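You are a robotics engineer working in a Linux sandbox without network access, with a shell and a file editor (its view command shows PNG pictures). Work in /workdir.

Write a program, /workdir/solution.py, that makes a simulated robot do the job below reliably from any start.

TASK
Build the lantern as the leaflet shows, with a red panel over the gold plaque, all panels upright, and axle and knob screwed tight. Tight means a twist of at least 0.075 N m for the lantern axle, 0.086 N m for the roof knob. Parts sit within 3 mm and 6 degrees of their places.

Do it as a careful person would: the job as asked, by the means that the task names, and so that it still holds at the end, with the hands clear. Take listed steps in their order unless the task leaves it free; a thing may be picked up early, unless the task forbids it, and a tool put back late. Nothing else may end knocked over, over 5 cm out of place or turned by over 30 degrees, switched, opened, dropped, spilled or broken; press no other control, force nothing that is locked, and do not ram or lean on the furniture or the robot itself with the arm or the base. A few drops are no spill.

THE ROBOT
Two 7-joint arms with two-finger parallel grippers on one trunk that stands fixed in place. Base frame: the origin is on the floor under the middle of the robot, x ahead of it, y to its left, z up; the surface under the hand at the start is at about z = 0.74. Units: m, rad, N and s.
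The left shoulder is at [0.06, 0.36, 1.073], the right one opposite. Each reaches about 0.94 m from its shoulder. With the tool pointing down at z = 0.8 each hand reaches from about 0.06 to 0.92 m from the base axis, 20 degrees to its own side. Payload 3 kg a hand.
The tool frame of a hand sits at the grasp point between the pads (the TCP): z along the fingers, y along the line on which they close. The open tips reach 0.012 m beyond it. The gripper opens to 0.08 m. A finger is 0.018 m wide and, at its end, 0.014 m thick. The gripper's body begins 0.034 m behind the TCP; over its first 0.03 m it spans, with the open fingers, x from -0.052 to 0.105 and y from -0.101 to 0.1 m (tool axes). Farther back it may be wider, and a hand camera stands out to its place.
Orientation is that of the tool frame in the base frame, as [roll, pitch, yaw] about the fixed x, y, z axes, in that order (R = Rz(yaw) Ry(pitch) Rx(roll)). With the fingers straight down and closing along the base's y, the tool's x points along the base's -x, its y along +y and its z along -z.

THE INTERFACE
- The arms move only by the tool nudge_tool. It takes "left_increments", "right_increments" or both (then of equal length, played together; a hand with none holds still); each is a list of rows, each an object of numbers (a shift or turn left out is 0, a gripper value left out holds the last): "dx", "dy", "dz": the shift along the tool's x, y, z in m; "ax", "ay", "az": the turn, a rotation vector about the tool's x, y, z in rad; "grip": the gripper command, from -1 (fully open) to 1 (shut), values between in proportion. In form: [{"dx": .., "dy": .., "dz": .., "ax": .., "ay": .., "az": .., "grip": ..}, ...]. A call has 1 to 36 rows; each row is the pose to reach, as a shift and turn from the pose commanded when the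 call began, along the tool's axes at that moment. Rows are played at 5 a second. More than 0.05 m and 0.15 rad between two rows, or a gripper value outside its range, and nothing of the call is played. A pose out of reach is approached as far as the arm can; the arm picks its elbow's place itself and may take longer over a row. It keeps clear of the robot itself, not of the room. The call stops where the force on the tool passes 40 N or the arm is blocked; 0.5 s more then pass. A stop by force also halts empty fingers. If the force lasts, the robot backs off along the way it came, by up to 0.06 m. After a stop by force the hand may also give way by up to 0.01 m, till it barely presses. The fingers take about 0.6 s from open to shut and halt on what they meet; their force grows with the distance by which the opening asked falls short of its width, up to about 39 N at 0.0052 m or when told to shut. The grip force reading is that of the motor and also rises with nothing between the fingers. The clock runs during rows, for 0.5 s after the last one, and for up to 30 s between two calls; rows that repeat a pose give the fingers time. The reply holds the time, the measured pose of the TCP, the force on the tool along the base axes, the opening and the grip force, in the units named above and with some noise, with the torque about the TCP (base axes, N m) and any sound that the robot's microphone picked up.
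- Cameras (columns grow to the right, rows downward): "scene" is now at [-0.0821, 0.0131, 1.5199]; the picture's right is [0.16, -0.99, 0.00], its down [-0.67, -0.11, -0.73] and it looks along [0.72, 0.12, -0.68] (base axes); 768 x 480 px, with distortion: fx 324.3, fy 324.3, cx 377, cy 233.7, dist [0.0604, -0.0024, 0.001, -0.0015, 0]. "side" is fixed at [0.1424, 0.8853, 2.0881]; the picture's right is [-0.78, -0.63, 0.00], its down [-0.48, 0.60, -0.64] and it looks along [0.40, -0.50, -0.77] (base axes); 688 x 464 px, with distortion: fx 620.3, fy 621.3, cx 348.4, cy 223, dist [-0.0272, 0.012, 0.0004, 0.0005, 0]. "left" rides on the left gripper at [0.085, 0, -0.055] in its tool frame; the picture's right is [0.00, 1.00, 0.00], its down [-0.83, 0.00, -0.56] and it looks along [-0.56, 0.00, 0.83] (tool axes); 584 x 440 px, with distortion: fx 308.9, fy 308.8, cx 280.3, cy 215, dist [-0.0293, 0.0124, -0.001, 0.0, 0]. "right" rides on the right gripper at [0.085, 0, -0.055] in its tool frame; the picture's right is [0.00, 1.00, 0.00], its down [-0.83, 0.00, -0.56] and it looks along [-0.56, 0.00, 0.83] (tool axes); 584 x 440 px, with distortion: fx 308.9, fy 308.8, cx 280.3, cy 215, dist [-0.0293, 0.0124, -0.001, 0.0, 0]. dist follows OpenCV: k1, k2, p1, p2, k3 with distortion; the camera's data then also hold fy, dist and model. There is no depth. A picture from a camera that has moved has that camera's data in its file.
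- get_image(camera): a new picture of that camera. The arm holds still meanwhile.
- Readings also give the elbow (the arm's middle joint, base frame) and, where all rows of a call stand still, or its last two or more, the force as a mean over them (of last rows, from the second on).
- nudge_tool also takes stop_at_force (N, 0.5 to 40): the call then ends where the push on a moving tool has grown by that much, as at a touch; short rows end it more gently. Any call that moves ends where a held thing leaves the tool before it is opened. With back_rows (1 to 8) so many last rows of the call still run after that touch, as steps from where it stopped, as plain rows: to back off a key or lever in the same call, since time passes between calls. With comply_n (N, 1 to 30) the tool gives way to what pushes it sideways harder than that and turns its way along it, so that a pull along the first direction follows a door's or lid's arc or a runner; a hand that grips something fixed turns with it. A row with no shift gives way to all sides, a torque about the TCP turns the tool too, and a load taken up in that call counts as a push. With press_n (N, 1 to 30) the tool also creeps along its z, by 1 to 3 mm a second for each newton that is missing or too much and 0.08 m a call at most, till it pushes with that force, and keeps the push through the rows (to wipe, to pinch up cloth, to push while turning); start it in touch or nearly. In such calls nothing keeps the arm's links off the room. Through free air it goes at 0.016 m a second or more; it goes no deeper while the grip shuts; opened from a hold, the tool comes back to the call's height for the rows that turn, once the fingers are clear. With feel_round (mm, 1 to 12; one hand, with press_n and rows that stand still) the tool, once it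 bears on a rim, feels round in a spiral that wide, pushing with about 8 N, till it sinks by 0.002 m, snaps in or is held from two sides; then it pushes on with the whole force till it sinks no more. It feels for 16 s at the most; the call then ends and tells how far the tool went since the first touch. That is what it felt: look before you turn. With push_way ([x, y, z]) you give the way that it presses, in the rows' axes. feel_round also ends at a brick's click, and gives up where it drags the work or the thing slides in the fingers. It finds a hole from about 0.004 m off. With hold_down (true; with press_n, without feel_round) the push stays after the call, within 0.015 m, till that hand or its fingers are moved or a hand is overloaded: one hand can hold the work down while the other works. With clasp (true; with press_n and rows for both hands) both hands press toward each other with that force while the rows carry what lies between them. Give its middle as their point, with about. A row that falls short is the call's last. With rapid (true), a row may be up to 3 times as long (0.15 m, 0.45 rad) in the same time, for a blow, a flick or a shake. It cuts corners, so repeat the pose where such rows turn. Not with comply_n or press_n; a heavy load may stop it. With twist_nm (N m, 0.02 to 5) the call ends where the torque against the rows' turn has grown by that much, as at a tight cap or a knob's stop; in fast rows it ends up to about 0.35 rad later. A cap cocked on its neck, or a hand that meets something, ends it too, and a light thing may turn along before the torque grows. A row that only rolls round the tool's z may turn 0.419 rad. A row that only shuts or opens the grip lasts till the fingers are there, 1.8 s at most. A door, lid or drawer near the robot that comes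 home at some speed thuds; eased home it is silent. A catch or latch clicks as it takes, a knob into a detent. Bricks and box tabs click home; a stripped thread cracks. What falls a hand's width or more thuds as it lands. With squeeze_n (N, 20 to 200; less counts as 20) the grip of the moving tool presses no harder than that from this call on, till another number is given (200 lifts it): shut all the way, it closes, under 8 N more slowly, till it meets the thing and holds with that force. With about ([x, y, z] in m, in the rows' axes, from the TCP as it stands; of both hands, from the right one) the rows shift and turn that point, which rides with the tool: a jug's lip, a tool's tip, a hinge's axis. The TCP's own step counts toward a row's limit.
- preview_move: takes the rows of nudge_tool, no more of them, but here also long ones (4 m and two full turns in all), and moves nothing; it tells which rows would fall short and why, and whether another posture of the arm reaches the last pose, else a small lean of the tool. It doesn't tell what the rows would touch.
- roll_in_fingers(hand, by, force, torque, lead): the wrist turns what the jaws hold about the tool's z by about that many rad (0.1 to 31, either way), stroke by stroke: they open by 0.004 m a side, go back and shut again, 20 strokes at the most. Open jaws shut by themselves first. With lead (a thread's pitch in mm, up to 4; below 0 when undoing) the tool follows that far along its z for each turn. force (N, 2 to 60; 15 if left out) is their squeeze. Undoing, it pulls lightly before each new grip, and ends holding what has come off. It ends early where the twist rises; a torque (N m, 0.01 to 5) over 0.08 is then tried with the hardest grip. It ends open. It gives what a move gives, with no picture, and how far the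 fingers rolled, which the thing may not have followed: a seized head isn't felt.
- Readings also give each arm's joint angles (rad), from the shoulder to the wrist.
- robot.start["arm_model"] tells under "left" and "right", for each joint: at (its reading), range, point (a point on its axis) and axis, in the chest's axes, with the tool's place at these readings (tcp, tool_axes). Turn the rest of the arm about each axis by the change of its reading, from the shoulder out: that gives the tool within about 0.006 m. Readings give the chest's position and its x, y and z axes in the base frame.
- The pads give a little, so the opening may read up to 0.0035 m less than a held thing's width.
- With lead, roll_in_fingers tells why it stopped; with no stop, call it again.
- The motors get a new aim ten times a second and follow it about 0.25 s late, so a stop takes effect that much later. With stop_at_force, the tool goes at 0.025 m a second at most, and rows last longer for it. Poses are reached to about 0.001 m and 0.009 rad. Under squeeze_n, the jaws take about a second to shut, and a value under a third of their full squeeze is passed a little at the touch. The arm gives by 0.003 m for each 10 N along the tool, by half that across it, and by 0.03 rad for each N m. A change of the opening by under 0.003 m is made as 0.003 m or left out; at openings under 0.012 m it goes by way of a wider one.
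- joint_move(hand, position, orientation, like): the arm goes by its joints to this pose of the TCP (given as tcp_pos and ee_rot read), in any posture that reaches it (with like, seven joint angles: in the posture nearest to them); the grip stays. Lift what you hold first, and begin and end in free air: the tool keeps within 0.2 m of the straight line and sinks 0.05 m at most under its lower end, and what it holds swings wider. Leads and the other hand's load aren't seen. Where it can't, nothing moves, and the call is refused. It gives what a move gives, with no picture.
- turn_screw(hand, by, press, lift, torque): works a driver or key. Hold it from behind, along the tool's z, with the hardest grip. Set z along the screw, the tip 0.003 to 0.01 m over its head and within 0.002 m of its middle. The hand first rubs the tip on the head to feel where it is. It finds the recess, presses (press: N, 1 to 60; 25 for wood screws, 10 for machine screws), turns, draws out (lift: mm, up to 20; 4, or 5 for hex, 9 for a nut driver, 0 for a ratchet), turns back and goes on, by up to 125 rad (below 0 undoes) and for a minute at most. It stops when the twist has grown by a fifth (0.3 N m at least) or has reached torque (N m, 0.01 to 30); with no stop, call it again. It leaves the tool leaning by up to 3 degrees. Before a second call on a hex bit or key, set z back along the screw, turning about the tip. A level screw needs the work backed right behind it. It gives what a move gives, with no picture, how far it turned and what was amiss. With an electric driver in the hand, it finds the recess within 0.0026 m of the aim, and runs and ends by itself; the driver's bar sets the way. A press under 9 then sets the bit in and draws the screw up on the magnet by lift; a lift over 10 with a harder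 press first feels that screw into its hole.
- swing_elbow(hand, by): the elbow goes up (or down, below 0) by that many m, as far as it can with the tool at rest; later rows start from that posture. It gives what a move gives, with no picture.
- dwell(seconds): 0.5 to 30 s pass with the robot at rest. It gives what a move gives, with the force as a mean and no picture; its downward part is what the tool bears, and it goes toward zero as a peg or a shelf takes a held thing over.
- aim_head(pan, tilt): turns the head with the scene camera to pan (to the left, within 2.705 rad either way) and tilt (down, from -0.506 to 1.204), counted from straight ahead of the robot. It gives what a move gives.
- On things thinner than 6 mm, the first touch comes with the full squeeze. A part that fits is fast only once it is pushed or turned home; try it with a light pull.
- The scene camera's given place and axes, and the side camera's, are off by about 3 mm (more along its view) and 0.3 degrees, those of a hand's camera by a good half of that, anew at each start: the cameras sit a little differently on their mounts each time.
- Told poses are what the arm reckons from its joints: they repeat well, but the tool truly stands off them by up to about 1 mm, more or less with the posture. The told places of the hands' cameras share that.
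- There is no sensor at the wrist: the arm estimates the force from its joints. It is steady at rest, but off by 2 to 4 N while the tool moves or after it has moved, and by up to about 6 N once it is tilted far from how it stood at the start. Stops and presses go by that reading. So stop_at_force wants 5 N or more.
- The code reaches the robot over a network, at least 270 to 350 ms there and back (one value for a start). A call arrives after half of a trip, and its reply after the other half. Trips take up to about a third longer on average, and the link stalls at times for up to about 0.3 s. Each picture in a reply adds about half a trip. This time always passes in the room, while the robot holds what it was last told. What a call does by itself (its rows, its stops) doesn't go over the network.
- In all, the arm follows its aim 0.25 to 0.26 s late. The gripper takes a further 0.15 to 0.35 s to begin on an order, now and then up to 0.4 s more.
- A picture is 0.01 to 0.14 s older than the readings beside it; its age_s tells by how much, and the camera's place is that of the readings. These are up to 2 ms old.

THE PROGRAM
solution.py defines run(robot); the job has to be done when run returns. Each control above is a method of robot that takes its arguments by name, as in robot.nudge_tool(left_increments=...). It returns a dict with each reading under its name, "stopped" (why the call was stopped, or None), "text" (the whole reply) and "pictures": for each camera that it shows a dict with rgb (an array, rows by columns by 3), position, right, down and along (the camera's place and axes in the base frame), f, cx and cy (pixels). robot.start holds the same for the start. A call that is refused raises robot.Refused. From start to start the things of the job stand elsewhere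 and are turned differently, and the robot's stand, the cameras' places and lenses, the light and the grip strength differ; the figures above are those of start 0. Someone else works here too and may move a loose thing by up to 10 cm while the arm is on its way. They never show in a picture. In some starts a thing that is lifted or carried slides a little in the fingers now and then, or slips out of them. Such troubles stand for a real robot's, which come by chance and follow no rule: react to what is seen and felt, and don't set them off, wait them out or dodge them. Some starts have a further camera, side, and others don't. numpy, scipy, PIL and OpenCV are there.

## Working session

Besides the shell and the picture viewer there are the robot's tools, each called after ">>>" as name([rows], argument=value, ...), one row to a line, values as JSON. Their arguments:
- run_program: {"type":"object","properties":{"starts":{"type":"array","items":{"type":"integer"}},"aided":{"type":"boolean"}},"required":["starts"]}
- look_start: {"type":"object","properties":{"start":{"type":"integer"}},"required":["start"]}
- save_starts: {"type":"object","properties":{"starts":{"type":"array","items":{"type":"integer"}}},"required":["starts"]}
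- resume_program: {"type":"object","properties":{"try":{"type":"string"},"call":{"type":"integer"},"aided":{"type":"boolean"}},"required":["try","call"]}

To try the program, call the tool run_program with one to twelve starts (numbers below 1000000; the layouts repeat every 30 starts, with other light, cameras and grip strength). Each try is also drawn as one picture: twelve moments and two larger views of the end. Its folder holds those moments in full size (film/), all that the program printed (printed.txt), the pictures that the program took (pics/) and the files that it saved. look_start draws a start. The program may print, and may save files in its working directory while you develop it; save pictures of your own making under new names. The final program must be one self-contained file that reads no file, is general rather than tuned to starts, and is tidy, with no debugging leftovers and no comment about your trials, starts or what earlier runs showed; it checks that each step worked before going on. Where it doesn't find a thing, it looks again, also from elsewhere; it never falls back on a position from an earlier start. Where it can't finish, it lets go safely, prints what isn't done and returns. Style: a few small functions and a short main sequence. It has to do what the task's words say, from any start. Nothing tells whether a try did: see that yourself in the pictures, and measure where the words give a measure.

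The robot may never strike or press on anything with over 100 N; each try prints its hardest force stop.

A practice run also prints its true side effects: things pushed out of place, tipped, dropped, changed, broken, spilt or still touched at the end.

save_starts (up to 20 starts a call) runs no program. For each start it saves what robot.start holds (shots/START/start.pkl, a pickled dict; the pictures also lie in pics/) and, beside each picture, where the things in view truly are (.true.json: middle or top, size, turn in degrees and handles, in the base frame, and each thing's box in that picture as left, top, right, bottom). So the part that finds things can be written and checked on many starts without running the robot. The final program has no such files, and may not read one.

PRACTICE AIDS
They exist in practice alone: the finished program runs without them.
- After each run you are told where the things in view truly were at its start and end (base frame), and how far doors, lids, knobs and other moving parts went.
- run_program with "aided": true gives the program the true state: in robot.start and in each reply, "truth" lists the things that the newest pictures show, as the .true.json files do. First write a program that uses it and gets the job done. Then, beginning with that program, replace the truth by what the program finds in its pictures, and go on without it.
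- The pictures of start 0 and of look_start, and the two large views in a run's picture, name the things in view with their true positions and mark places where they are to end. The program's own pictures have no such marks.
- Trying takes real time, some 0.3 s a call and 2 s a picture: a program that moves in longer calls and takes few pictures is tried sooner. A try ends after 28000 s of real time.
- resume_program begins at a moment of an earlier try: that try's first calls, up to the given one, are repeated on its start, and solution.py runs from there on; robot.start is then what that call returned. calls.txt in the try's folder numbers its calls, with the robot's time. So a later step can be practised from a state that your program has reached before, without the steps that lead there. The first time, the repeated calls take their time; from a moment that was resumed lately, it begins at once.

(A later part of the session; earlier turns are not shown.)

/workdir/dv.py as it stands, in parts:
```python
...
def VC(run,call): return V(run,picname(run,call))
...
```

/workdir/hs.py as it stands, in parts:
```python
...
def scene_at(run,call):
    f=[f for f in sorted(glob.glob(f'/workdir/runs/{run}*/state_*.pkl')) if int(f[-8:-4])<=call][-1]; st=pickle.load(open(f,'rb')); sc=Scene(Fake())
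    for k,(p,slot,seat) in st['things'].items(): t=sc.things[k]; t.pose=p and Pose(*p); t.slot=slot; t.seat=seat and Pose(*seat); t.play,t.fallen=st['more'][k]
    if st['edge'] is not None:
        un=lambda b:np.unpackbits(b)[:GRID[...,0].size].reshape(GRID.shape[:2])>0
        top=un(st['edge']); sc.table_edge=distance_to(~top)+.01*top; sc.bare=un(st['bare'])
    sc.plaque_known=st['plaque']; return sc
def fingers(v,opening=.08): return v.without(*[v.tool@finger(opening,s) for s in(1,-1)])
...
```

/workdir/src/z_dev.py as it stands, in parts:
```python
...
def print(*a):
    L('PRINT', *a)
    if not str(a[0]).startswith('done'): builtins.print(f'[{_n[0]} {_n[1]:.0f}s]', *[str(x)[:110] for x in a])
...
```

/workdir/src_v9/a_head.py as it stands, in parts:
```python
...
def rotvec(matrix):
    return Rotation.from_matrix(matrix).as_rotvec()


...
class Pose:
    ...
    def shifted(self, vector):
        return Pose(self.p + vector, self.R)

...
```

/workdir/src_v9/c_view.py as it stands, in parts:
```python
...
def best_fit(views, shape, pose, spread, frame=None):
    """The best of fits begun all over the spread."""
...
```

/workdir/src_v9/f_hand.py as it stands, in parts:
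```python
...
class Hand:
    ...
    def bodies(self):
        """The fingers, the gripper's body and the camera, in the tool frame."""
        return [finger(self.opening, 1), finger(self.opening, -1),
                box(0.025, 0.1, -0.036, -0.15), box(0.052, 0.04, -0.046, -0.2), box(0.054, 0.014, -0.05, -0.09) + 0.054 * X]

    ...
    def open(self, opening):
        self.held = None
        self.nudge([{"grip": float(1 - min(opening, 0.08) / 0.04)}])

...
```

```bash
cd /workdir; for r in runs/02[5-9]* runs/03*; do if [ -f $r/log.txt ] && grep -q "done: roof" $r/log.txt; then echo "== $r"; awk '/done: yellow panel on side 6/{f=1} f{print} /done: roof/{f=0}' $r/log.txt | grep -E "stop_at_force': 8|press_n|height_over_seat|trouble" | grep -v genexpr | cut -c1-200 | tail -12; fi; done
```

```text
== runs/028_start90
[347 910s] PRINT trouble: the roof isn't seen in the fingers
[359 940s] PRINT trouble: the roof isn't seen in the fingers
[379 987s] PRINT trouble: can't find the base
[399 1041s] PRINT trouble: can't find the base
[423 1099s] PRINT trouble: can't find the base
[442 1137s] PRINT trouble: can't find the base
[461 1177s] PRINT trouble: can't find the base
[480 1216s] PRINT trouble: can't find the base
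== runs/029_start106
[307 851s] nudge l 22 {'stop_at_force': 8} [0.6294, -0.0004, 0.9332] F [-1.6, -3.8, 0.3] o 0.0277 44.4 q [ 0.6  1.   0.1  1.  -0.6  1.8 -0.7] stopped in row 22 (left hand): the force on the tool chang
[310 853s]   fit height_over_seat roof_shape [ 0.6293 -0.001   0.8815] d [ 0.8 -0.3  2. ] [-1.  3. -5.] share 0.65
[310 853s]   fit height_over_seat roof_shape [ 0.6293 -0.001   0.8817] d [ 0.8 -0.3 -5.8] [-1.  2. -5.] share 0.64
[310 853s]   fit height_over_seat roof_shape [ 0.6293 -0.0011  0.8819] d [  0.8  -0.4 -13.6] [-2.  1. -5.] share 0.63
[310 853s]   fit height_over_seat roof_shape [ 0.6294 -0.0003  0.8904] d [  0.9   0.4 -14.1] [-0. -2. -7.] share 0.48
[310 853s]   fit height_over_seat roof_shape [0.629  0.0009 0.912 ] d [ 0.5  1.6 -1.5] [-1.  0.  1.] share 0.23
== runs/029_start109
[331 922s] nudge l 22 {'stop_at_force': 8} [0.6805, 0.0086, 0.9735] F [0.8, -1.2, -2.1] o 0.028 27.3 q [ 0.5  0.6  0.2  1.5 -0.9  1.2 -1.2] stopped in row 12 (left hand): the force on the tool changed
[332 925s] nudge l 13 {'stop_at_force': 8} [0.6805, 0.0086, 0.9325] F [1.1, -0.1, -1.0] o 0.0278 27.2 q [ 0.5  0.7  0.2  1.5 -1.   1.1 -1.1] 
[335 928s]   fit height_over_seat roof_shape [0.6797 0.0088 0.8795] d [-0.1  0.2 -0. ] [  0.   2. -12.] share 0.80
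[335 928s]   fit height_over_seat roof_shape [0.6797 0.0088 0.8796] d [-0.1  0.2 -7.9] [ -0.   2. -12.] share 0.77
[335 928s]   fit height_over_seat roof_shape [0.6797 0.0088 0.8796] d [ -0.1   0.1 -15.9] [ -1.   3. -12.] share 0.76
[335 928s]   fit height_over_seat roof_shape [0.6805 0.0087 0.8864] d [  0.7   0.1 -18.1] [ -3.  -1. -14.] share 0.40
[335 928s]   fit height_over_seat roof_shape [0.681  0.01   0.9119] d [ 1.2  1.4 -1.6] [-1.  1. -8.] share 0.21
== runs/032_start162
[688 2018s] PRINT trouble: injected drop
[723 2118s] nudge l 22 {'stop_at_force': 8} [0.6118, -0.0046, 0.9929] F [0.3, 1.0, 0.5] o 0.0286 23.1 q [ 0.5  0.7  0.3  1.2 -0.6  1.7 -0.6] stopped in row 6 (left hand): the force on the tool changed
[724 2119s] nudge l 18 {'stop_at_force': 8} [0.612, -0.0045, 0.992] F [1.0, 1.0, -1.3] o 0.0277 22.5 q [ 0.5  0.7  0.3  1.2 -0.6  1.7 -0.6] stopped in row 3 (left hand): the force on the tool changed 
[725 2128s] nudge l 1 {'press_n': 10, 'feel_round': 4} [0.6146, -0.0036, 0.9406] F [0.1, 1.0, 0.5] o 0.0277 22.8 q [ 0.5  0.8  0.3  1.3 -0.6  1.6 -0.6] stopped in row 1 (left hand): it sank and bears 
[726 2129s] nudge l 3 {'stop_at_force': 8} [0.6146, -0.0036, 0.9406] F [0.4, 0.6, 0.0] o 0.0277 23.3 q [ 0.5  0.8  0.3  1.3 -0.6  1.6 -0.6] stopped in row 3 (left hand): the force on the tool changed 
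[727 2147s] nudge l 1 {'press_n': 10, 'feel_round': 4} [0.6147, 0.0011, 0.936] F [-1.3, -4.0, 7.4] o 0.0277 22.6 q [ 0.5  0.8  0.3  1.3 -0.5  1.6 -0.6]  the left tool went since the first touch: [0.00
[730 2150s]   fit height_over_seat roof_shape [ 0.6161 -0.0027  0.8773] d [ 1.8  0.5 -2.2] [ -1.  -0. -89.] share 0.29
[730 2150s]   fit height_over_seat roof_shape [ 0.6152 -0.0011  0.8835] d [ 0.9  2.1 -4. ] [  -2.   -1. -102.] share 0.34
[730 2150s]   fit height_over_seat roof_shape [ 0.6151 -0.0031  0.8962] d [0.8 0.2 0.7] [  0.  -0. -20.] share 0.26
[730 2150s]   fit height_over_seat roof_shape [ 0.6145 -0.0032  0.9037] d [ 0.2 -0.  -0.8] [-0.  0. -2.] share 0.07
[730 2150s]   fit height_over_seat roof_shape [ 0.614  -0.003   0.9132] d [-0.2  0.2 -0.3] [-0. -0.  8.] share 0.05
```

```bash
cd /workdir; for r in 139 150 152 162; do echo == $r; grep -E "PRINT trouble|DROP|MISS|located|Stopped" runs/032_start$r/log.txt | cut -c1-150 | head -50; done; cat hs.py; cat t22.py; cat dv.py
```

```text
== 139
[12 29s] PRINT trouble: the drum has slipped out of the fingers
[47 121s]   located [0.734  0.1379 0.7765] [0. 0. 1.] axis [-0. -0.  1.]
[157 505s] DROP post 3
[159 509s] PRINT trouble: injected drop
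[187 580s]   located [0.7984 0.1836 0.752 ] [-0.51 -0.86  0.  ] axis [0.98 0.22 0.  ]
[195 617s] MISS (3, 0)
[210 654s] MISS (0, 0)
[224 688s] MISS (0, 0)
[238 720s] MISS (0, -3)
[253 751s] PRINT trouble: the post 4 has slipped out of the fingers
[280 816s]   located [0.7602 0.3237 0.818 ] [ 0.01 -0.    1.  ] axis [-0.01  0.    1.  ]
[331 949s] DROP red panel 1
[333 952s] PRINT trouble: injected drop
[369 1050s]   located [ 0.7776 -0.1955  0.8087] [ 0.   -0.04  1.  ] axis [0.04 0.01 1.  ]
[369 1050s] PRINT trouble: no hand gets at the red panel 2
[396 1122s]   located [ 0.7775 -0.1957  0.8077] [-0.    0.04  1.  ] axis [0.04 0.01 1.  ]
[403 1140s] PRINT trouble: the red panel 3 has slipped out of the fingers
[439 1241s]   located [ 0.8295 -0.18    0.8092] [-0.   -0.09  1.  ] axis [0.09 0.02 1.  ]
[439 1241s] PRINT trouble: no hand gets at the red panel 2
[475 1336s]   located [ 0.7779 -0.1957  0.8082] [-0.    0.04  1.  ] axis [0.04 0.01 1.  ]
[475 1336s] PRINT trouble: no hand gets at the red panel 1
[512 1435s]   located [ 0.7779 -0.1956  0.808 ] [ 0.   -0.04  1.  ] axis [0.04 0.01 1.  ]
[512 1435s] PRINT trouble: no hand gets at the red panel 2
[549 1533s]   located [ 0.7779 -0.1955  0.8083] [0.   0.04 1.  ] axis [0.04 0.01 1.  ]
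[549 1533s] PRINT trouble: no hand gets at the red panel 2
[586 1632s]   located [ 0.7778 -0.1954  0.8079] [ 0.   -0.04  1.  ] axis [0.04 0.01 1.  ]
[586 1632s] PRINT trouble: no hand gets at the red panel 2
[586 1632s] PRINT Stopped: no success in 8 tries. Not done: red panel on side 1, red panel on side 3, red panel on side 5, yellow panel on side 2, yel
== 150
[26 72s] DROP knob
[28 75s] PRINT trouble: injected drop
[56 147s]   located [0.8062 0.4095 0.7522] [-1.  0. -0.] axis [ 0.75 -0.66 -0.  ]
[58 169s] PRINT trouble: the left hand stopped in row 9 (left hand): the force on the tool passed its limit at 40 N (the readings are from after the s
[73 206s] PRINT trouble: the left hand stopped in row 2 (left hand): the force on the tool passed its limit at 40 N (the readings are from after the s
[100 275s] DROP axle
[102 278s] PRINT trouble: injected drop
[136 361s]   located [0.7174 0.1772 0.747 ] [0. 1. 0.] axis [ 0.36 -0.93  0.  ]
[223 684s] MISS (3, 0)
[238 721s] MISS (0, 0)
[252 753s] MISS (0, 0)
[265 782s] MISS (0, -3)
[312 890s] DROP red panel 1
[314 893s] PRINT trouble: injected drop
[349 986s]   located [ 0.7206 -0.147   0.81  ] [-0.01  0.03  1.  ] axis [0.03 0.01 1.  ]
[356 1010s] MISS (3.5, 0)
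[363 1020s] MISS (0, 0)
[372 1037s] PRINT trouble: the red panel 1 isn't seen in its place
[406 1131s] PRINT trouble: the red panel 1 can't be found
[440 1222s] PRINT trouble: the red panel 1 can't be found
[476 1317s] PRINT trouble: the red panel 1 can't be found
[510 1410s] PRINT trouble: the red panel 1 can't be found
[544 1504s] PRINT trouble: the red panel 1 can't be found
[581 1604s] PRINT trouble: the red panel 1 can't be found
[581 1604s] PRINT Stopped: no success in 8 tries. Not done: red panel on side 1, red panel on side 3, red panel on side 5, yellow panel on side 2, yel
== 152
[26 56s] DROP knob
[28 60s] PRINT trouble: injected drop
[55 124s]   located [ 0.6842 -0.1458  0.7522] [-1. -0. -0.] axis [-0.59 -0.81 -0.  ]
[64 161s]   located [ 0.6805 -0.1431  0.7522] [-1.  0.  0.] axis [-0.56 -0.83  0.  ]
[73 199s]   located [ 0.6681 -0.1343  0.7522] [-1. -0.  0.] axis [-0.55 -0.83  0.  ]
[83 240s]   located [ 0.6584 -0.1275  0.7522] [-1. -0.  0.] axis [-0.61 -0.79  0.  ]
[83 240s] PRINT trouble: no hand gets at the knob
[109 314s]   located [ 0.6583 -0.1277  0.7522] [-1. -0. -0.] axis [-0.58 -0.81 -0.  ]
[112 339s] PRINT trouble: the right hand met something on its way to the knob
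[138 399s]   located [ 0.6581 -0.1277  0.7522] [-1.  0. -0.] axis [-0.6 -0.8 -0. ]
[144 432s] PRINT trouble: the knob isn't seen where it was
[172 499s]   located [ 0.6584 -0.1275  0.7522] [-1.  0. -0.] axis [-0.61 -0.79 -0.  ]
[181 541s] PRINT trouble: the knob isn't seen where it was
[207 604s]   located [ 0.6583 -0.1276  0.7522] [-1. -0.  0.] axis [-0.6 -0.8  0. ]
[216 641s] PRINT trouble: the knob isn't seen where it was
[242 704s]   located [ 0.6585 -0.1272  0.7522] [-1. -0.  0.] axis [-0.61 -0.79  0.  ]
[251 741s] PRINT trouble: the knob isn't seen where it was
[277 807s]   located [ 0.6584 -0.1272  0.7522] [-1. -0.  0.] axis [-0.61 -0.8   0.  ]
[286 847s] PRINT trouble: the knob isn't seen where it was
[286 847s] PRINT Stopped: no success in 8 tries. Not done: bringing the base within reach, axle, finding the plaque, lamp, drum, post in socket 1, pos
== 162
[25 52s] DROP knob
[27 55s] PRINT trouble: injected drop
[54 118s]   located [ 0.6083 -0.1384  0.7522] [-1.  0.  0.] axis [-1.    0.04  0.  ]
[89 227s] DROP axle
[91 230s] PRINT trouble: injected drop
[103 262s] PRINT trouble: the axle isn't seen in the fingers
[152 422s] PRINT trouble: the axle doesn't go in
[198 579s] PRINT trouble: the axle doesn't go in
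[229 650s]   located [0.6803 0.1329 0.8338] [0. 0. 1.] axis [-0. -0.  1.]
[275 901s] PRINT trouble: the left hand met something on its way to the axle
[301 963s]   located [ 0.6141 -0.0022  0.8558] [-0. -0.  1.] axis [ 0. -0.  1.]
[364 1199s] DROP post 1
[366 1202s] PRINT trouble: injected drop
[394 1264s]   located [0.561  0.2199 0.8317] [ 0. -0.  1.] axis [0. 0. 1.]
[401 1298s] MISS (3, 0)
[411 1326s] MISS (0, 0)
[426 1359s] MISS (0, 0)
[427 1359s] PRINT trouble: the lantern isn't seen where it was
[438 1393s] MISS (0, -3)
[499 1573s] PRINT trouble: the post 4 doesn't go in
[579 1773s] MISS (3.5, 0)
[597 1816s] MISS (0, 0)
[612 1850s] MISS (0, 0)
[632 1891s] MISS (0, 3)
[686 2015s] DROP roof
[688 2018s] PRINT trouble: injected drop
[711 2080s]   located [0.8847 0.1606 0.7675] [0. 0. 1.] axis [0. 0. 1.]
[720 2114s] MISS (3, 0)
[739 2179s] MISS (0, 3)
[820 2531s] PRINT trouble: the knob doesn't get tight
[846 2587s]   located [0.6138 0.0006 0.9519] [-0.02 -0.    1.  ] axis [-0.02 -0.01  1.  ]
[916 2873s] PRINT trouble: the knob doesn't get tight
[942 2928s]   located [0.6113 0.0006 0.9519] [-0.02  0.    1.  ] axis [-0.   -0.02  1.  ]
[1012 3216s] PRINT trouble: the knob doesn't get tight
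[1038 3272s]   located [ 0.6072 -0.0006  0.9516] [-0.03  0.    1.  ] axis [-0.03 -0.01  1.  ]
[1108 3559s] PRINT trouble: the knob doesn't get tight
[1136 3619s]   located [ 0.6027 -0.0009  0.9519] [-0.01  0.    1.  ] axis [-0.01 -0.01  1.  ]
[1206 3906s] PRINT trouble: the knob doesn't get tight
[1232 3962s]   located [ 0.5981 -0.0012  0.952 ] [-0.02  0.    1.  ] axis [-0.01  0.02  1.  ]
[1302 4253s] PRINT trouble: the knob doesn't get tight
[1328 4310s]   located [0.5946 0.0009 0.9518] [-0.03 -0.    1.  ] axis [-0.03 -0.    1.  ]
[1398 4600s] PRINT trouble: the knob doesn't get tight
[1424 4655s]   located [0.592  0.0015 0.9518] [-0.02  0.    1.  ] axis [-0.02 -0.01  1.  ]
[1494 4942s] PRINT trouble: the knob doesn't get tight
[1494 4942s] PRINT Stopped: no success in 8 tries. Not done: knob
# scene_at(run, call): a Scene with the state saved at or before this call
from dv import *
class Fake:
    def __init__(s,n=0): s.start=pickle.load(open(f'/workdir/shots/{n}/start.pkl','rb'))
def scene_at(run,call):
    f=[f for f in sorted(glob.glob(f'/workdir/runs/{run}*/state_*.pkl')) if int(f[-8:-4])<=call][-1]; st=pickle.load(open(f,'rb')); sc=Scene(Fake())
    for k,(p,slot,seat) in st['things'].items(): t=sc.things[k]; t.pose=p and Pose(*p); t.slot=slot; t.seat=seat and Pose(*seat); t.play,t.fallen=st['more'][k]
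    if st['edge'] is not None:
        un=lambda b:np.unpackbits(b)[:GRID[...,0].size].reshape(GRID.shape[:2])>0
        top=un(st['edge']); sc.table_edge=distance_to(~top)+.01*top; sc.bare=un(st['bare'])
    sc.plaque_known=st['plaque']; return sc
def fingers(v,opening=.08): return v.without(*[v.tool@finger(opening,s) for s in(1,-1)])
def views_of(run,calls):
    out=[]
    for c in calls:
        v=VC(run,c); out.append(v if 'scene' in picname(run,c) else fingers(v))
    return out
def plan_pic(sc,part=None,marks=(),k=3):
    im=np.dstack([(sc.table_edge>0)*90+sc.bare*60]*3).astype(np.uint8); h=relief(sc.others(part)); im[h>0]=np.c_[(h[h>0]-.74)*1200,255-(h[h>0]-.74)*1200,0*h[h>0]+80].clip(0,255)
    if part: im[relief([part])>0]=(0,0,255)
    for m in marks: im[cells(m[None])]=(255,255,255)
    return cv2.resize(im[20:200,30:-30][::-1,::-1].copy(),None,fx=k,fy=k,interpolation=0)
from hs import *
import re
def far_cases():
    for run in ('031_start91','031_start98','031_start107','031_start117'):
        pics=[];found={}
        for l in open(f'runs/{run}/log.txt'):
            m=re.match(r'\[(\d+) \d+s\] (.*)',l)
            if not m: continue
            c,t=int(m.group(1)),m.group(2)
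            if t.startswith('pic'): pics.append(c)
            if t.startswith('> locate axle') and 'scene' in picname(run,pics[-1]): yield run,c,pics[-7:-1]
def scene_for(run,c,calls):
    sc=scene_at(run,c); views=views_of(run,calls); chart=Map(views+[VC(run,c)]); find_table(sc,chart); sc.things['axle'].fallen=True; found=[]
    for thing in map(sc.things.get,LOOKS):
        if find(sc,chart,thing,(sc.table_edge>0)&(relief(found)==0)): found.append(thing)
    return sc,views
def one(x):
    run,c,calls=x; sc,views=scene_for(run,c,calls); part=sc.things['axle']
    clues=[clues_to(sc,v,part) for v in views]
    votes=sum(sample(clue.clip(0),view.project(GRID+(TABLE+0.02)*Z)) for view,clue in zip(views,clues))
    votes=cv2.blur(votes,(3,3))*(sc.table_edge>0)
    P=hunt(views,clues,part,GRID[votes>=0.4*votes.max()])
    ims=[]
    for v,cl in list(zip(views,clues))[:2]:
        im=v.rgb[:,:,::-1].copy()//2; im[cl>0]=(0,255,255); im[cl==0]//=3
        for q in v.project(P@np.array([z*Z for z in np.linspace(0,.1875,12)])): cv2.circle(im,tuple(q.astype(int).tolist()),2,(0,0,255),-1)
        ims.append(cv2.resize(im[::-1,::-1],(480,362),interpolation=cv2.INTER_AREA))
    return run,c,P@part.middle,P.R[:,2],ims
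if __name__=='__main__':
    from multiprocessing import Pool
    C=list(far_cases()); print([(r[9:],c) for r,c,_ in C]); seen={}; C=[x for x in C if seen.setdefault(x[0],[]).append(1) or len(seen[x[0]])<=(1 if '117' not in x[0] else 5)]
    A=Pool(4).map(one,C)
    for r,c,p,a,_ in A: print(r,c,p.round(3),a.round(2))
    sheet([i for a in A for i in a[-1]],4)
import pickle,glob,json,re,sys,time
for f in sorted(glob.glob('/workdir/src/[a-y]_*.py')): exec(compile(open(f).read(),f,'exec'))
from geo import load
np.set_printoptions(precision=4,suppress=True,linewidth=160)
def truth(s):
    seen={}
    for f in sorted(glob.glob(f'/workdir/shots/{s%30}/pics/*.true.json')):
        for t in json.load(open(f))['things']: seen[(t['name'],tuple(t['centre']))]=t
    return lambda n:[t for t in seen.values() if n in t['name']]
def draw(v,rgb,samples,sc=2,col=(0,255,0),im=None,g=0.7):
    if im is None: im=cv2.resize((255*(rgb[:,:,::-1]/255.)**g).astype(np.uint8),None,fx=sc,fy=sc,interpolation=cv2.INTER_CUBIC)
    for q,s in zip(v.project(samples[0]),samples[3]):
        if s: cv2.circle(im,(int((q[0]+.5)*sc*16-8),int((q[1]+.5)*sc*16-8)),16,col,-1,cv2.LINE_AA,4)
    return im
import functools
@functools.cache
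def cal(run,hand): return camera_error(load(run,'000_'+hand)) if hand in('left','right') else np.zeros(3)
def V(run,name):
    p=load(run,name); v=View(p,cal(run,name.split('_')[1])); v.rgb=p['rgb']; return v
def crop(v,samples,sc=3,pad=15,size=None,g=0.7):
    im=draw(v,v.rgb,samples,sc,g=g); q=v.project(samples[0]); a=np.clip(q.min(0)-pad,0,None)*sc; b=(q.max(0)+pad)*sc
    im=im[int(a[1]):int(b[1]),int(a[0]):int(b[0])][::-1,::-1]
    if size:
        k=size/max(im.shape[:2]); im=cv2.resize(im,None,fx=k,fy=k,interpolation=cv2.INTER_AREA)[:size,:size]; o=np.zeros((size,size,3),np.uint8); o[:im.shape[0],:im.shape[1]]=im; return o
    return im
def sheet(ims,cols,f='/workdir/tmp/a.png'):
    ims=list(ims)
    while len(ims)%cols: ims.append(ims[0]*0)
    cv2.imwrite(f,np.vstack([np.hstack(ims[i:i+cols]) for i in range(0,len(ims),cols)]))
def samples(shape,pose,v):
    pts=np.concatenate([e[0] for e in shape(pose.inverse()@v.camera.p)]); return pose@pts
def draw(v,rgb,pts,sc=2,col=(0,255,0),im=None,g=0.7):
    if im is None: im=cv2.resize((255*(rgb[:,:,::-1]/255.)**g).astype(np.uint8),None,fx=sc,fy=sc,interpolation=cv2.INTER_CUBIC)
    for q in v.project(pts): cv2.circle(im,(int((q[0]+.5)*sc*16-8),int((q[1]+.5)*sc*16-8)),18,col,-1,cv2.LINE_AA,4)
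    return im
def crop(v,pts,sc=3,pad=15,size=None,g=0.7):
    im=draw(v,v.rgb,pts,sc,g=g); q=v.project(pts); a=np.clip(q.min(0)-pad,0,None)*sc; b=(q.max(0)+pad)*sc
    im=im[int(a[1]):int(b[1]),int(a[0]):int(b[0])][::-1,::-1]
    if size:
        w,h=(size,size) if np.isscalar(size) else size
        k=min(w/im.shape[1],h/im.shape[0]); im=cv2.resize(im,None,fx=k,fy=k,interpolation=cv2.INTER_AREA)[:h,:w]; o=np.zeros((h,w,3),np.uint8); o[:im.shape[0],:im.shape[1]]=im; return o
    return im
def V(run,name):
    p=load(run,name); h=name.split('_')[1]
    has=glob.glob(f'/workdir/runs/{run}*/pics/000_left.png')
    v=View(p,cal(run if has else '010',h)); v.rgb=p['rgb']; v.tool=View(p).camera@MOUNT.inverse(); return v
def tilt_of(P): return rotvec(P.R)
def gfit(groups,shape,k0,ks,reaches=(5,3,3,2,2,2)):
    """groups: [(views,pose,spread)]; shape(eye,k). joint fit of shape params and poses"""
    k0=np.array(k0,float); ks=np.array(ks,float); n=len(k0); N=n+6*len(groups); x=np.zeros(N)
    def P(i,x):
        _,pose,sp=groups[i]; y=x[n+6*i:n+6*i+6]*np.array(sp); return Pose(pose.p+y[:3],turn(y[3:])@pose.R)
    for reach in reaches:
        J=[];G=[];W=[]
        for i,(views,_,_) in enumerate(groups):
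            now=P(i,x)
            for v in views:
                eye=now.inverse()@v.camera.p
                def S(x): return list(map(np.concatenate,zip(*shape(eye,k0+x[:n]*ks))))
                pts,tg,c=S(x); nr,gap,w,seen=find_edges(v,now@pts,tg@now.R.T,c,reach); q=v.project(now@pts)
                j=np.zeros((len(pts),N))
                for a in list(range(n))+list(range(n+6*i,n+6*i+6)):
                    y=x.copy(); y[a]+=1e-3; p2=S(y)[0] if a<n else pts
                    if p2.shape==pts.shape: j[:,a]=((v.project(P(i,y)@p2)-q)*nr).sum(1)*1e3
                J.append(j);G.append(gap);W.append(w)
        J=np.vstack(J);G=np.concatenate(G);W=np.concatenate(W); st=np.zeros(N)
        for sc in (.6,.4,.25,.2):
            t=W/(1+((G-J@st)/(sc*reach))**2)**2/2; H=(J.T*t)@J+np.eye(N); st=np.linalg.solve(H,(J.T*t)@G-x)
        x=x+st
    print('k',k0+x[:n]*ks,'sd mm',np.sqrt(np.diag(np.linalg.inv(H)))[:n]*ks*1e3,'share',round(W[abs(G)<1.2].sum()/len(W),2))
    return k0+x[:n]*ks,[P(i,x) for i in range(len(groups))]
MOUNT = Pose((0.085, 0, -0.0555), turn((-0.4675, -0.4675, 1.5202)))
def camera_error(picture):
    view = View(picture); tool = view.camera @ MOUNT.inverse()
    found, _ = best_fit([view], pads_shape, tool, [0.003] * 3 + [0] * 3, tool)
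    return (tool.p - found.p) @ view.camera.R
def picname(run,call):
    run=glob.glob(f'/workdir/runs/{run}*')[0]
    calls=[int(re.match(r'\[(\d+)',l).group(1)) for l in open(f'{run}/log.txt') if ' pic ' in l]
    fs=sorted((f.split('/')[-1][:-4] for f in glob.glob(f'{run}/pics/*.png') if '/000_' not in f),key=lambda f:int(f.split('_')[0]))
    return fs[len(fs)-len(calls)+calls.index(call)]
def VC(run,call): return V(run,picname(run,call))
def state(run,call):
    f=[f for f in sorted(glob.glob(f'/workdir/runs/{run}*/state_*.pkl')) if int(f[-8:-4])<=call][-1]; st=pickle.load(open(f,'rb')); th=all_things()
    old='post 0' in st['things']
    for k,(p,slot,seat) in st['things'].items(): t=th[NEW(k) if old else k]; t.pose=p and Pose(*p); t.slot=slot; t.seat=seat and Pose(*seat)
    return th
def NEW(k): return k[:-1]+str(int(k[-1])+1) if k[-1].isdigit() else k
```

```bash
cd /workdir; W=260 ./l 032_start150 54 100 'nudge|PRINT|> |joint|plan' | cut -c1-260; grep -n "force stop\|hardest" -r runs/032_start150/*.txt | head
```

```text
[54 143s] nudge l 26 [.8057 .3929 .993] F [.5 -.1 .3] o .08 .0 q [-.3 .7 .3 1.3 -.1 1.1 .3]
[55 147s] nudge l 13 [.802 .386 .8923] F [.7 -.2 1.0] o .08 .1 q [-.2 .8 .1 1.3 .1 1 1.4]
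[56 147s] > hunt knob
[56 147s] > fit_any_way knob
[56 147s] > lay_down left
[56 147s] > lay_down right
[56 147s] > drag base
[57 166s] nudge l 26 [.8178 .0622 .7926] F [1.6 1.9 .4] o .0 25.5 q [.1 1.1 .4 1.1 -.4 .6 0]
[58 169s] nudge l 12 {sf: 6} [.8185 .061 .778] F [.9 2.3 1.8] o .0001 .1 q [.1 1.2 .3 1.1 -.4 .6 0] stopped in row 9 (left hand): the force on the tool passed its limit at 40 N (the readings are from after the stop); the
[58 169s] PRINT trouble: the left hand stopped in row 9 (left hand): the force on the tool passed its limit at 40 N (the readings are from after the stop); the commanded pose is now the measured one
[58 169s] > recover
[59 170s] nudge l 1 [.8186 .0615 .778] F [1.1 1.9 .7] o .015 .1 q [.1 1.2 .3 1.1 -.4 .6 0]
[60 172s] nudge l 2 [.8058 .0686 .8254] F [.6 .4 .4] o .015 .0 q [.1 1 .4 1.3 -.4 .6 0]
[61 178s] nudge l 23 [.4197 .5 1.12] F [.5 .6 -.3] o .015 .1 q [-.5 -.5 .1 2.5 .1 1.2 -.4]
[62 179s] nudge r 1 [.42 -.4998 1.1198] F [-.1 1.3 -.1] o .08 .1 q [-.1 -.6 -.2 2.5 -.1 1.2 -.3]
[63 180s] nudge r 2 [.4198 -.5 1.1698] F [.9 1.3 -.4] o .08 .0 q [-.1 -.6 -.2 2.4 -.1 1.3 -.3]
[64 182s] nudge r 5 [.4202 -.4998 1.1196] F [.2 .9 .0] o .08 .0 q [-.1 -.5 -.2 2.5 -.1 1.2 -.3]
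[64 182s] > survey
[65 186s] nudge l 11 [.6605 .2805 1.12] F [-1.8 -1.3 -.5] o .08 .0 q [-.2 .4 .4 1.3 -.1 1.7 .2]
[66 189s] nudge r 11 [.6592 -.1995 1.1195] F [-.8 1.2 -.4] o .08 .1 q [.2 .5 .1 1.3 0 1.8 .3]
[69 189s] > lay_down left
[69 189s] > lay_down right
[69 189s] > drag base
[70 197s] nudge r 11 [.4194 -.4993 1.1202] F [.1 1.0 .6] o .08 .1 q [-.1 -.6 -.2 2.5 -.1 1.2 -.3]
[71 202s] nudge l 15 [.8173 .0625 .7907] F [.5 .8 -.7] o .0 28.2 q [.2 1.1 .3 1.1 -.6 .7 .7]
[72 204s] nudge l 11 {sf: 6} [.818 .062 .7779] F [.6 1.5 .8] o .0 28.2 q [.2 1.2 .3 1.1 -.6 .7 .7] TOUCH8
[73 206s] nudge l 21 [.8174 .0628 .778] F [.0 .9 .0] o .0085 .0 q [.2 1.2 .3 1.1 -.6 .7 .7] stopped in row 2 (left hand): the force on the tool passed its limit at 40 N (the readings are from after the stop); the
[73 206s] PRINT trouble: the left hand stopped in row 2 (left hand): the force on the tool passed its limit at 40 N (the readings are from after the stop); the commanded pose is now the measured one
[73 206s] > recover
[74 207s] nudge l 1 [.8174 .063 .778] F [-.2 1.1 -.2] o .0229 .0 q [.2 1.2 .3 1.1 -.6 .7 .7]
[75 209s] nudge l 2 [.8022 .0626 .8252] F [1.1 1.2 -.6] o .0229 .1 q [.2 1 .3 1.2 -.6 .7 .7]
[76 214s] nudge l 23 [.42 .5005 1.1203] F [.3 -.8 .2] o .0229 .0 q [-.4 -.5 .1 2.5 0 1.2 -.4]
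[77 215s] nudge r 1 [.4198 -.4992 1.1202] F [.9 1.3 -.5] o .08 .0 q [-.1 -.6 -.2 2.5 -.1 1.2 -.3]
[78 217s] nudge r 2 [.4201 -.4994 1.1702] F [.5 .8 .3] o .08 .0 q [-.1 -.6 -.2 2.4 -.1 1.3 -.3]
[79 218s] nudge r 5 [.4192 -.4999 1.1199] F [.2 1.0 -.5] o .08 .0 q [-.1 -.6 -.2 2.5 -.1 1.2 -.3]
[79 218s] > survey
[80 222s] nudge l 11 [.6607 .2798 1.118] F [-2.0 -1.4 .1] o .08 .0 q [-.2 .4 .4 1.3 -.1 1.7 .2]
[81 226s] nudge r 11 [.6611 -.2 1.1187] F [-1.0 1.5 -.6] o .08 .1 q [.2 .5 .1 1.3 0 1.8 .3]
[84 226s] > lay_down left
[84 226s] > lay_down right
[84 226s] > drag base
[85 234s] nudge r 11 [.4217 -.5 1.1219] F [.7 .8 .6] o .08 .2 q [-.1 -.5 -.2 2.5 -.1 1.2 -.3]
[86 240s] nudge l 18 [.817 .0605 .7913] F [.6 .9 .0] o .0 26.3 q [.1 1.2 .5 1 -.3 .7 -.6]
[87 242s] nudge l 11 {sf: 6} [.8175 .0622 .778] F [1.3 .0 .9] o .0 26.8 q [.1 1.2 .5 1 -.3 .7 -.6] TOUCH8
[88 248s] nudge l 21 [.591 .0111 .8079] F [1.8 -.3 -.2] o .0 25.9 q [.1 .7 .4 2 -.4 .2 -.3]
[88 248s] > survey
[89 252s] nudge l 18 [.6593 .2816 1.1193] F [-.8 -1.3 -1.1] o .08 .1 q [-.2 .4 .4 1.3 -.1 1.7 .2]
[90 256s] nudge r 11 [.6602 -.2001 1.1209] F [-.4 2.1 .6] o .08 .0 q [.1 .5 .1 1.3 0 1.8 .3]
[93 256s] PRINT done: bringing the base within reach
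[93 256s] plan axle left [0 0 .168] .0075 twists .11 .06 stretch .531 .591 cost .1 .0 lean .00 [.6453 .0236 .764] .0s
[93 256s] > take axle left
[94 264s] nudge r 11 [.4193 -.4997 1.1204] F [.4 1.6 -.4] o .08 .0 q [-.2 -.5 -.2 2.5 -.1 1.2 -.3]
[95 267s] nudge l 5 [.6726 .2901 .9927] F [-.1 .6 .3] o .0252 .1 q [-.3 .3 .4 1.9 -.2 1 .2]
[97 271s] nudge l 3 {sf: 10} [.674 .2899 .9282] F [-.3 -.9 1.0] o .0252 .2 q [-.2 .4 .4 1.9 -.2 .8 .2]
[99 273s] nudge l 1 {squeeze_n: 200} [.6739 .29 .9281] F [-.3 -.8 1.0] o .0076 36.2 q [-.2 .4 .4 1.9 -.2 .8 .2]
[100 275s] nudge l 5 [.674 .2902 .9579] F [-.3 -.6 -1.0] o .0076 35.6 q [-.2 .4 .4 1.9 -.2 .9 .2]
```

```bash
cd /workdir; ls runs/032_start150; cat runs/032_start150/printed.txt | tail -30 | cut -c1-250; grep -l "limit at 40" runs/*/log.txt; grep -h -A3 "> drag base" runs/02[5-9]*/log.txt runs/03*/log.txt | grep "stop_at_force" | cut -c1-200
```

```text
calls.txt
film
film.png
log.txt
pics
printed.txt
solution.py
state_0000.pkl
state_0005.pkl
state_0093.pkl
state_0186.pkl
state_0191.pkl
state_0204.pkl
state_0217.pkl
state_0231.pkl
state_0245.pkl
state_0259.pkl
state_0274.pkl
state_0287.pkl
state_0303.pkl
drops {'axle': 1, 'post': 0, 'panel': 1, 'roof': 1, 'knob': 1}
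[26] DROP knob [0.871 0.344 0.82 ]
[28 75s] trouble: injected drop
[58 169s] trouble: the left hand stopped in row 9 (left hand): the force on the tool passed its limit at 40 N (the readings are f
[73 206s] trouble: the left hand stopped in row 2 (left hand): the force on the tool passed its limit at 40 N (the readings are f
[100] DROP axle [0.674 0.29  0.79 ]
[102 278s] trouble: injected drop
[223] MISS post 1 (3, 0)
[238] MISS post 2 (0, 0)
[252] MISS post 3 (0, 0)
[265] MISS post 4 (0, -3)
[312] DROP red panel 1 [0.645 0.032 0.981]
[314 893s] trouble: injected drop
[356] MISS red panel 1 (3.5, 0)
[363] MISS red panel 1 (0, 0)
[372 1037s] trouble: the red panel 1 isn't seen in its place
[406 1131s] trouble: the red panel 1 can't be found
[440 1222s] trouble: the red panel 1 can't be found
[476 1317s] trouble: the red panel 1 can't be found
[510 1410s] trouble: the red panel 1 can't be found
[544 1504s] trouble: the red panel 1 can't be found
[581 1604s] trouble: the red panel 1 can't be found
[581 1604s] Stopped: no success in 8 tries. Not done: red panel on side 1, red panel on side 3, red panel on side 5, yellow panel on side 2, yellow panel on side 4,
end at call 583 time 1614.5
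runs/028_start79/log.txt
runs/032_start150/log.txt
[88 230s] nudge l 1 {'stop_at_force': 6} [0.7396, 0.0141, 0.776] F [-0.6, -0.7, -0.1] o 0.0 31.7 stopped in row 1 (left hand): the force on the tool changed by as much as was asked; the commanded pose
[43 101s] nudge r 1 {'stop_at_force': 6} [0.788, -0.0323, 0.7764] F [-0.2, -0.5, -1.3] o 0.0 33.9 stopped in row 1 (right hand): the force on the tool changed by as much as was asked; the commanded po
[33 73s] nudge r 1 {'stop_at_force': 6} [0.749, -0.0223, 0.7758] F [2.2, 1.3, -1.7] o 0.0 18.2 stopped in row 1 (right hand): the force on the tool changed by as much as was asked; the commanded pose 
[36 93s] nudge l 1 {'stop_at_force': 6} [0.762, 0.0303, 0.7763] F [1.4, 0.8, -1.0] o 0.0 0.1 stopped in row 1 (left hand): the force on the tool changed by as much as was asked; the commanded pose now
[156 384s] nudge r 1 {'stop_at_force': 6} [0.7496, -0.0221, 0.7759] F [-0.3, -0.7, 0.6] o 0.0 22.2 q [ 0.1  1.3  0.7  1.  -0.8  1.1  0.2] stopped in row 1 (right hand): the force on the tool changed b
[45 113s] nudge r 1 {'stop_at_force': 6} [0.7199, -0.0021, 0.7758] F [-0.6, -0.7, 0.1] o 0.0 26.6 q [ 0.1  1.2  0.7  1.2 -0.8  1.   0.3] stopped in row 1 (right hand): the force on the tool changed by
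[165 536s] nudge l 1 {'stop_at_force': 6} [0.8157, 0.0234, 0.7786] F [0.5, -0.3, -1.2] o 0.0 0.0 q [ 0.6  1.2 -0.2  1.   0.4  0.7 -0.3] stopped in row 1 (left hand): the force on the tool passed its l
[204 638s] nudge r 1 {'stop_at_force': 6} [0.8146, 0.0234, 0.7782] F [-0.4, 1.5, 1.5] o 0.0 18.3 q [ 0.3  1.4  0.3  0.7 -0.3  0.8  0. ] stopped in row 1 (right hand): the force on the tool changed by 
[213 665s] nudge r 1 {'stop_at_force': 6} [0.6315, -0.0005, 0.7761] F [0.0, 1.9, 2.2] o 0.0 21.3 q [ 0.3  0.8  0.3  1.7 -0.3  0.7  0.2] stopped in row 1 (right hand): the force on the tool changed by 
[51 132s] nudge l 1 {'stop_at_force': 6} [0.8172, 0.0667, 0.7766] F [-0.4, 0.7, -2.4] o 0.0 0.1 q [ 0.3  1.1  0.1  1.1 -0.1  0.6 -0.1] stopped in row 1 (left hand): the force on the tool changed by as
[60 161s] nudge l 1 {'stop_at_force': 6} [0.6595, 0.0429, 0.7764] F [-0.6, 0.4, -0.2] o 0.0 0.1 q [ 0.4  0.8  0.1  1.7 -0.1  0.7  0. ] stopped in row 1 (left hand): the force on the tool changed by as
[31 84s] nudge r 11 {'stop_at_force': 6} [0.7207, -0.0027, 0.776] F [-0.7, 0.8, 0.5] o 0.0 33.6 q [ 0.4  1.   0.1  1.2 -0.1  0.9  0. ] stopped in row 7 (right hand): the force on the tool changed by a
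[30 74s] nudge l 12 {'stop_at_force': 6} [0.8134, 0.025, 0.7773] F [-0.2, -3.6, 1.6] o 0.0 23.0 q [ 0.3  1.2  0.2  1.  -0.2  0.6 -0. ] stopped in row 8 (left hand): the force on the tool changed by as
[32 88s] nudge l 11 {'stop_at_force': 6} [0.8166, 0.0649, 0.778] F [-0.5, 1.8, 2.3] o 0.0 13.5 q [-0.   1.2  0.6  1.1 -0.8  0.7  0.2] stopped in row 8 (left hand): the force on the tool changed by as 
[31 73s] nudge r 12 {'stop_at_force': 6} [0.7485, -0.0234, 0.7757] F [0.0, -0.8, -1.6] o 0.0 17.0 q [ 0.4  1.1  0.1  1.1 -0.1  0.9 -0. ] stopped in row 9 (right hand): the force on the tool changed by
[102 281s] nudge r 12 {'stop_at_force': 6} [0.6744, -0.0847, 0.7757] F [-1.0, -0.2, 2.5] o 0.0 23.3 q [ 0.1  0.8  0.4  1.7 -0.4  0.7  0.1] stopped in row 8 (right hand): the force on the tool changed 
[35 98s] nudge r 11 {'stop_at_force': 6} [0.6376, -0.0394, 0.7766] F [1.0, 1.6, 0.0] o 0.0 19.4 q [-0.2  1.   0.8  1.7 -1.   0.9  0.5] stopped in row 7 (right hand): the force on the tool changed by a
[30 78s] nudge r 10 {'stop_at_force': 6} [0.8026, -0.0672, 0.7763] F [-1.1, -0.1, 0.7] o 0.0 20.5 q [ 0.3  1.3  0.1  0.7 -0.1  1.1 -0.1] stopped in row 7 (right hand): the force on the tool changed by
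[70 191s] nudge l 12 {'stop_at_force': 6} [0.8126, 0.024, 0.7785] F [-0.9, -1.2, 0.4] o 0.0 20.7 q [ 0.1  1.3  0.6  1.  -0.7  0.7  0.2] stopped in row 8 (left hand): the force on the tool changed by a
[79 222s] nudge l 11 {'stop_at_force': 6} [0.646, 0.0013, 0.7765] F [-1.2, 0.8, 0.5] o 0.0 0.1 q [ 0.   1.   0.6  1.6 -0.7  0.8  0.4] stopped in row 8 (left hand): the force on the tool changed by as 
[58 169s] nudge l 12 {'stop_at_force': 6} [0.8185, 0.061, 0.778] F [0.9, 2.3, 1.8] o 0.0001 0.1 q [ 0.1  1.2  0.3  1.1 -0.4  0.6  0. ] stopped in row 9 (left hand): the force on the tool passed its li
[72 204s] nudge l 11 {'stop_at_force': 6} [0.818, 0.062, 0.7779] F [0.6, 1.5, 0.8] o 0.0 28.2 q [ 0.2  1.2  0.3  1.1 -0.6  0.7  0.7] stopped in row 8 (left hand): the force on the tool changed by as m
[87 242s] nudge l 11 {'stop_at_force': 6} [0.8175, 0.0622, 0.778] F [1.3, 0.0, 0.9] o 0.0 26.8 q [ 0.1  1.2  0.5  1.  -0.3  0.7 -0.6] stopped in row 8 (left hand): the force on the tool changed by as 
```

```bash
cd /workdir; sed -n 55,60p runs/032_start150/calls.txt | cut -c1-400; sed -n 70,75p runs/032_start150/calls.txt | cut -c1-400; grep -n "limit at 40" runs/*/log.txt | cut -c1-220
```

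```text
55 146.6 s nudge_tool
56 147.0 s get_image
57 166.3 s nudge_tool
58 168.8 s nudge_tool
59 170.4 s nudge_tool
60 171.8 s nudge_tool
70 197.1 s nudge_tool
71 201.9 s nudge_tool
72 204.4 s nudge_tool
73 205.7 s nudge_tool
74 207.2 s nudge_tool
75 208.6 s nudge_tool
runs/028_start79/log.txt:202:[56 185s] nudge l 1 {'stop_at_force': 6} [0.6075, 0.3314, 0.7779] F [1.1, 0.5, -0.9] o 0.0007 1.8 q [-0.2  0.6  0.2  2.2 -0.3  0.4  0.3] stopped in row 1 (left hand): the force on the tool pa
runs/028_start79/log.txt:203:[56 185s] PRINT trouble: the left hand stopped in row 1 (left hand): the force on the tool passed its limit at 40 N (the readings are from after the stop); the commanded pose is now the measu
runs/028_start79/log.txt:540:[165 536s] nudge l 1 {'stop_at_force': 6} [0.8157, 0.0234, 0.7786] F [0.5, -0.3, -1.2] o 0.0 0.0 q [ 0.6  1.2 -0.2  1.   0.4  0.7 -0.3] stopped in row 1 (left hand): the force on the tool pas
runs/028_start79/log.txt:541:[165 536s] PRINT trouble: the left hand stopped in row 1 (left hand): the force on the tool passed its limit at 40 N (the readings are from after the stop); the commanded pose is now the meas
runs/028_start79/log.txt:589:[186 592s] nudge l 19  [0.8129, 0.0246, 0.7784] F [0.1, -1.3, 0.4] o 0.0053 2.0 q [ 0.6  1.2 -0.3  1.   0.2  0.7  0.4] stopped in row 3 (left hand): the force on the tool passed its limit at 
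runs/028_start79/log.txt:590:[186 592s] PRINT trouble: the left hand stopped in row 3 (left hand): the force on the tool passed its limit at 40 N (the readings are from after the stop); the commanded pose is now the meas
runs/032_start150/log.txt:173:[58 169s] nudge l 12 {'stop_at_force': 6} [0.8185, 0.061, 0.778] F [0.9, 2.3, 1.8] o 0.0001 0.1 q [ 0.1  1.2  0.3  1.1 -0.4  0.6  0. ] stopped in row 9 (left hand): the force on the tool pas
runs/032_start150/log.txt:174:[58 169s] PRINT trouble: the left hand stopped in row 9 (left hand): the force on the tool passed its limit at 40 N (the readings are from after the stop); the commanded pose is now the meas
runs/032_start150/log.txt:213:[73 206s] nudge l 21  [0.8174, 0.0628, 0.778] F [0.0, 0.9, 0.0] o 0.0085 0.0 q [ 0.2  1.2  0.3  1.1 -0.6  0.7  0.7] stopped in row 2 (left hand): the force on the tool passed its limit at 40
runs/032_start150/log.txt:214:[73 206s] PRINT trouble: the left hand stopped in row 2 (left hand): the force on the tool passed its limit at 40 N (the readings are from after the stop); the commanded pose is now the meas
```

```bash
cd /workdir; cat > t30.py <<'E'
from hs import *
def roof_calls(run):
    out=[]
    for l in open(f'runs/{run}/log.txt'):
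        if 'height_over_seat roof_shape' in l: out.append(int(l[1:l.index(' ')]))
    return sorted(set(out))
import os
for run in sorted(os.listdir('runs')):
    if not os.path.exists(f'runs/{run}/log.txt') or run<'024': continue
    for c in roof_calls(run)[:1]:
        try: sc=scene_at(run,c+1)
        except Exception as e: print(run,'no state',e); continue
        roof=sc.things['roof']
        if not roof.seat: continue
        seat=sc.base.pose@roof.seat; v=VC(run,c); v=fingers(v,.045)
        for tilt_ in (.004,.02):
            tries=[best_fit([v],roof.shape,seat.shifted(z*Z),(.001,.001,.003,tilt_,tilt_,.02)) for z in (0,.008,.016)]
            pose,share=max(tries,key=lambda r:r[1]); b=roof.bodies[0]
            print(run,c,tilt_,'h %.1f'%(1e3*(pose.p-seat.p)[2]),'rim %.1f'%(1e3*((pose@b)[:,2].max()-(seat@b)[:,2].max())),(1e3*rotvec(pose.R@seat.R.T)).round(),'share %.2f'%share)
E
python t30.py
```

```text
024_start37 no state 'more'
029_start106 310 0.004 h 1.7 rim 2.0 [-1.  2. -5.] share 0.65
029_start106 310 0.02 h 1.6 rim 2.5 [-2.  7. -5.] share 0.66
029_start109 335 0.004 h 0.2 rim 0.4 [  0.   2. -12.] share 0.80
029_start109 335 0.02 h 0.5 rim 1.1 [ -1.   6. -11.] share 0.76
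032_start162 730 0.004 h -3.3 rim -3.2 [ -1.  -0. -91.] share 0.33
032_start162 730 0.02 h 6.2 rim 10.5 [   7.   40. -118.] share 0.64
```

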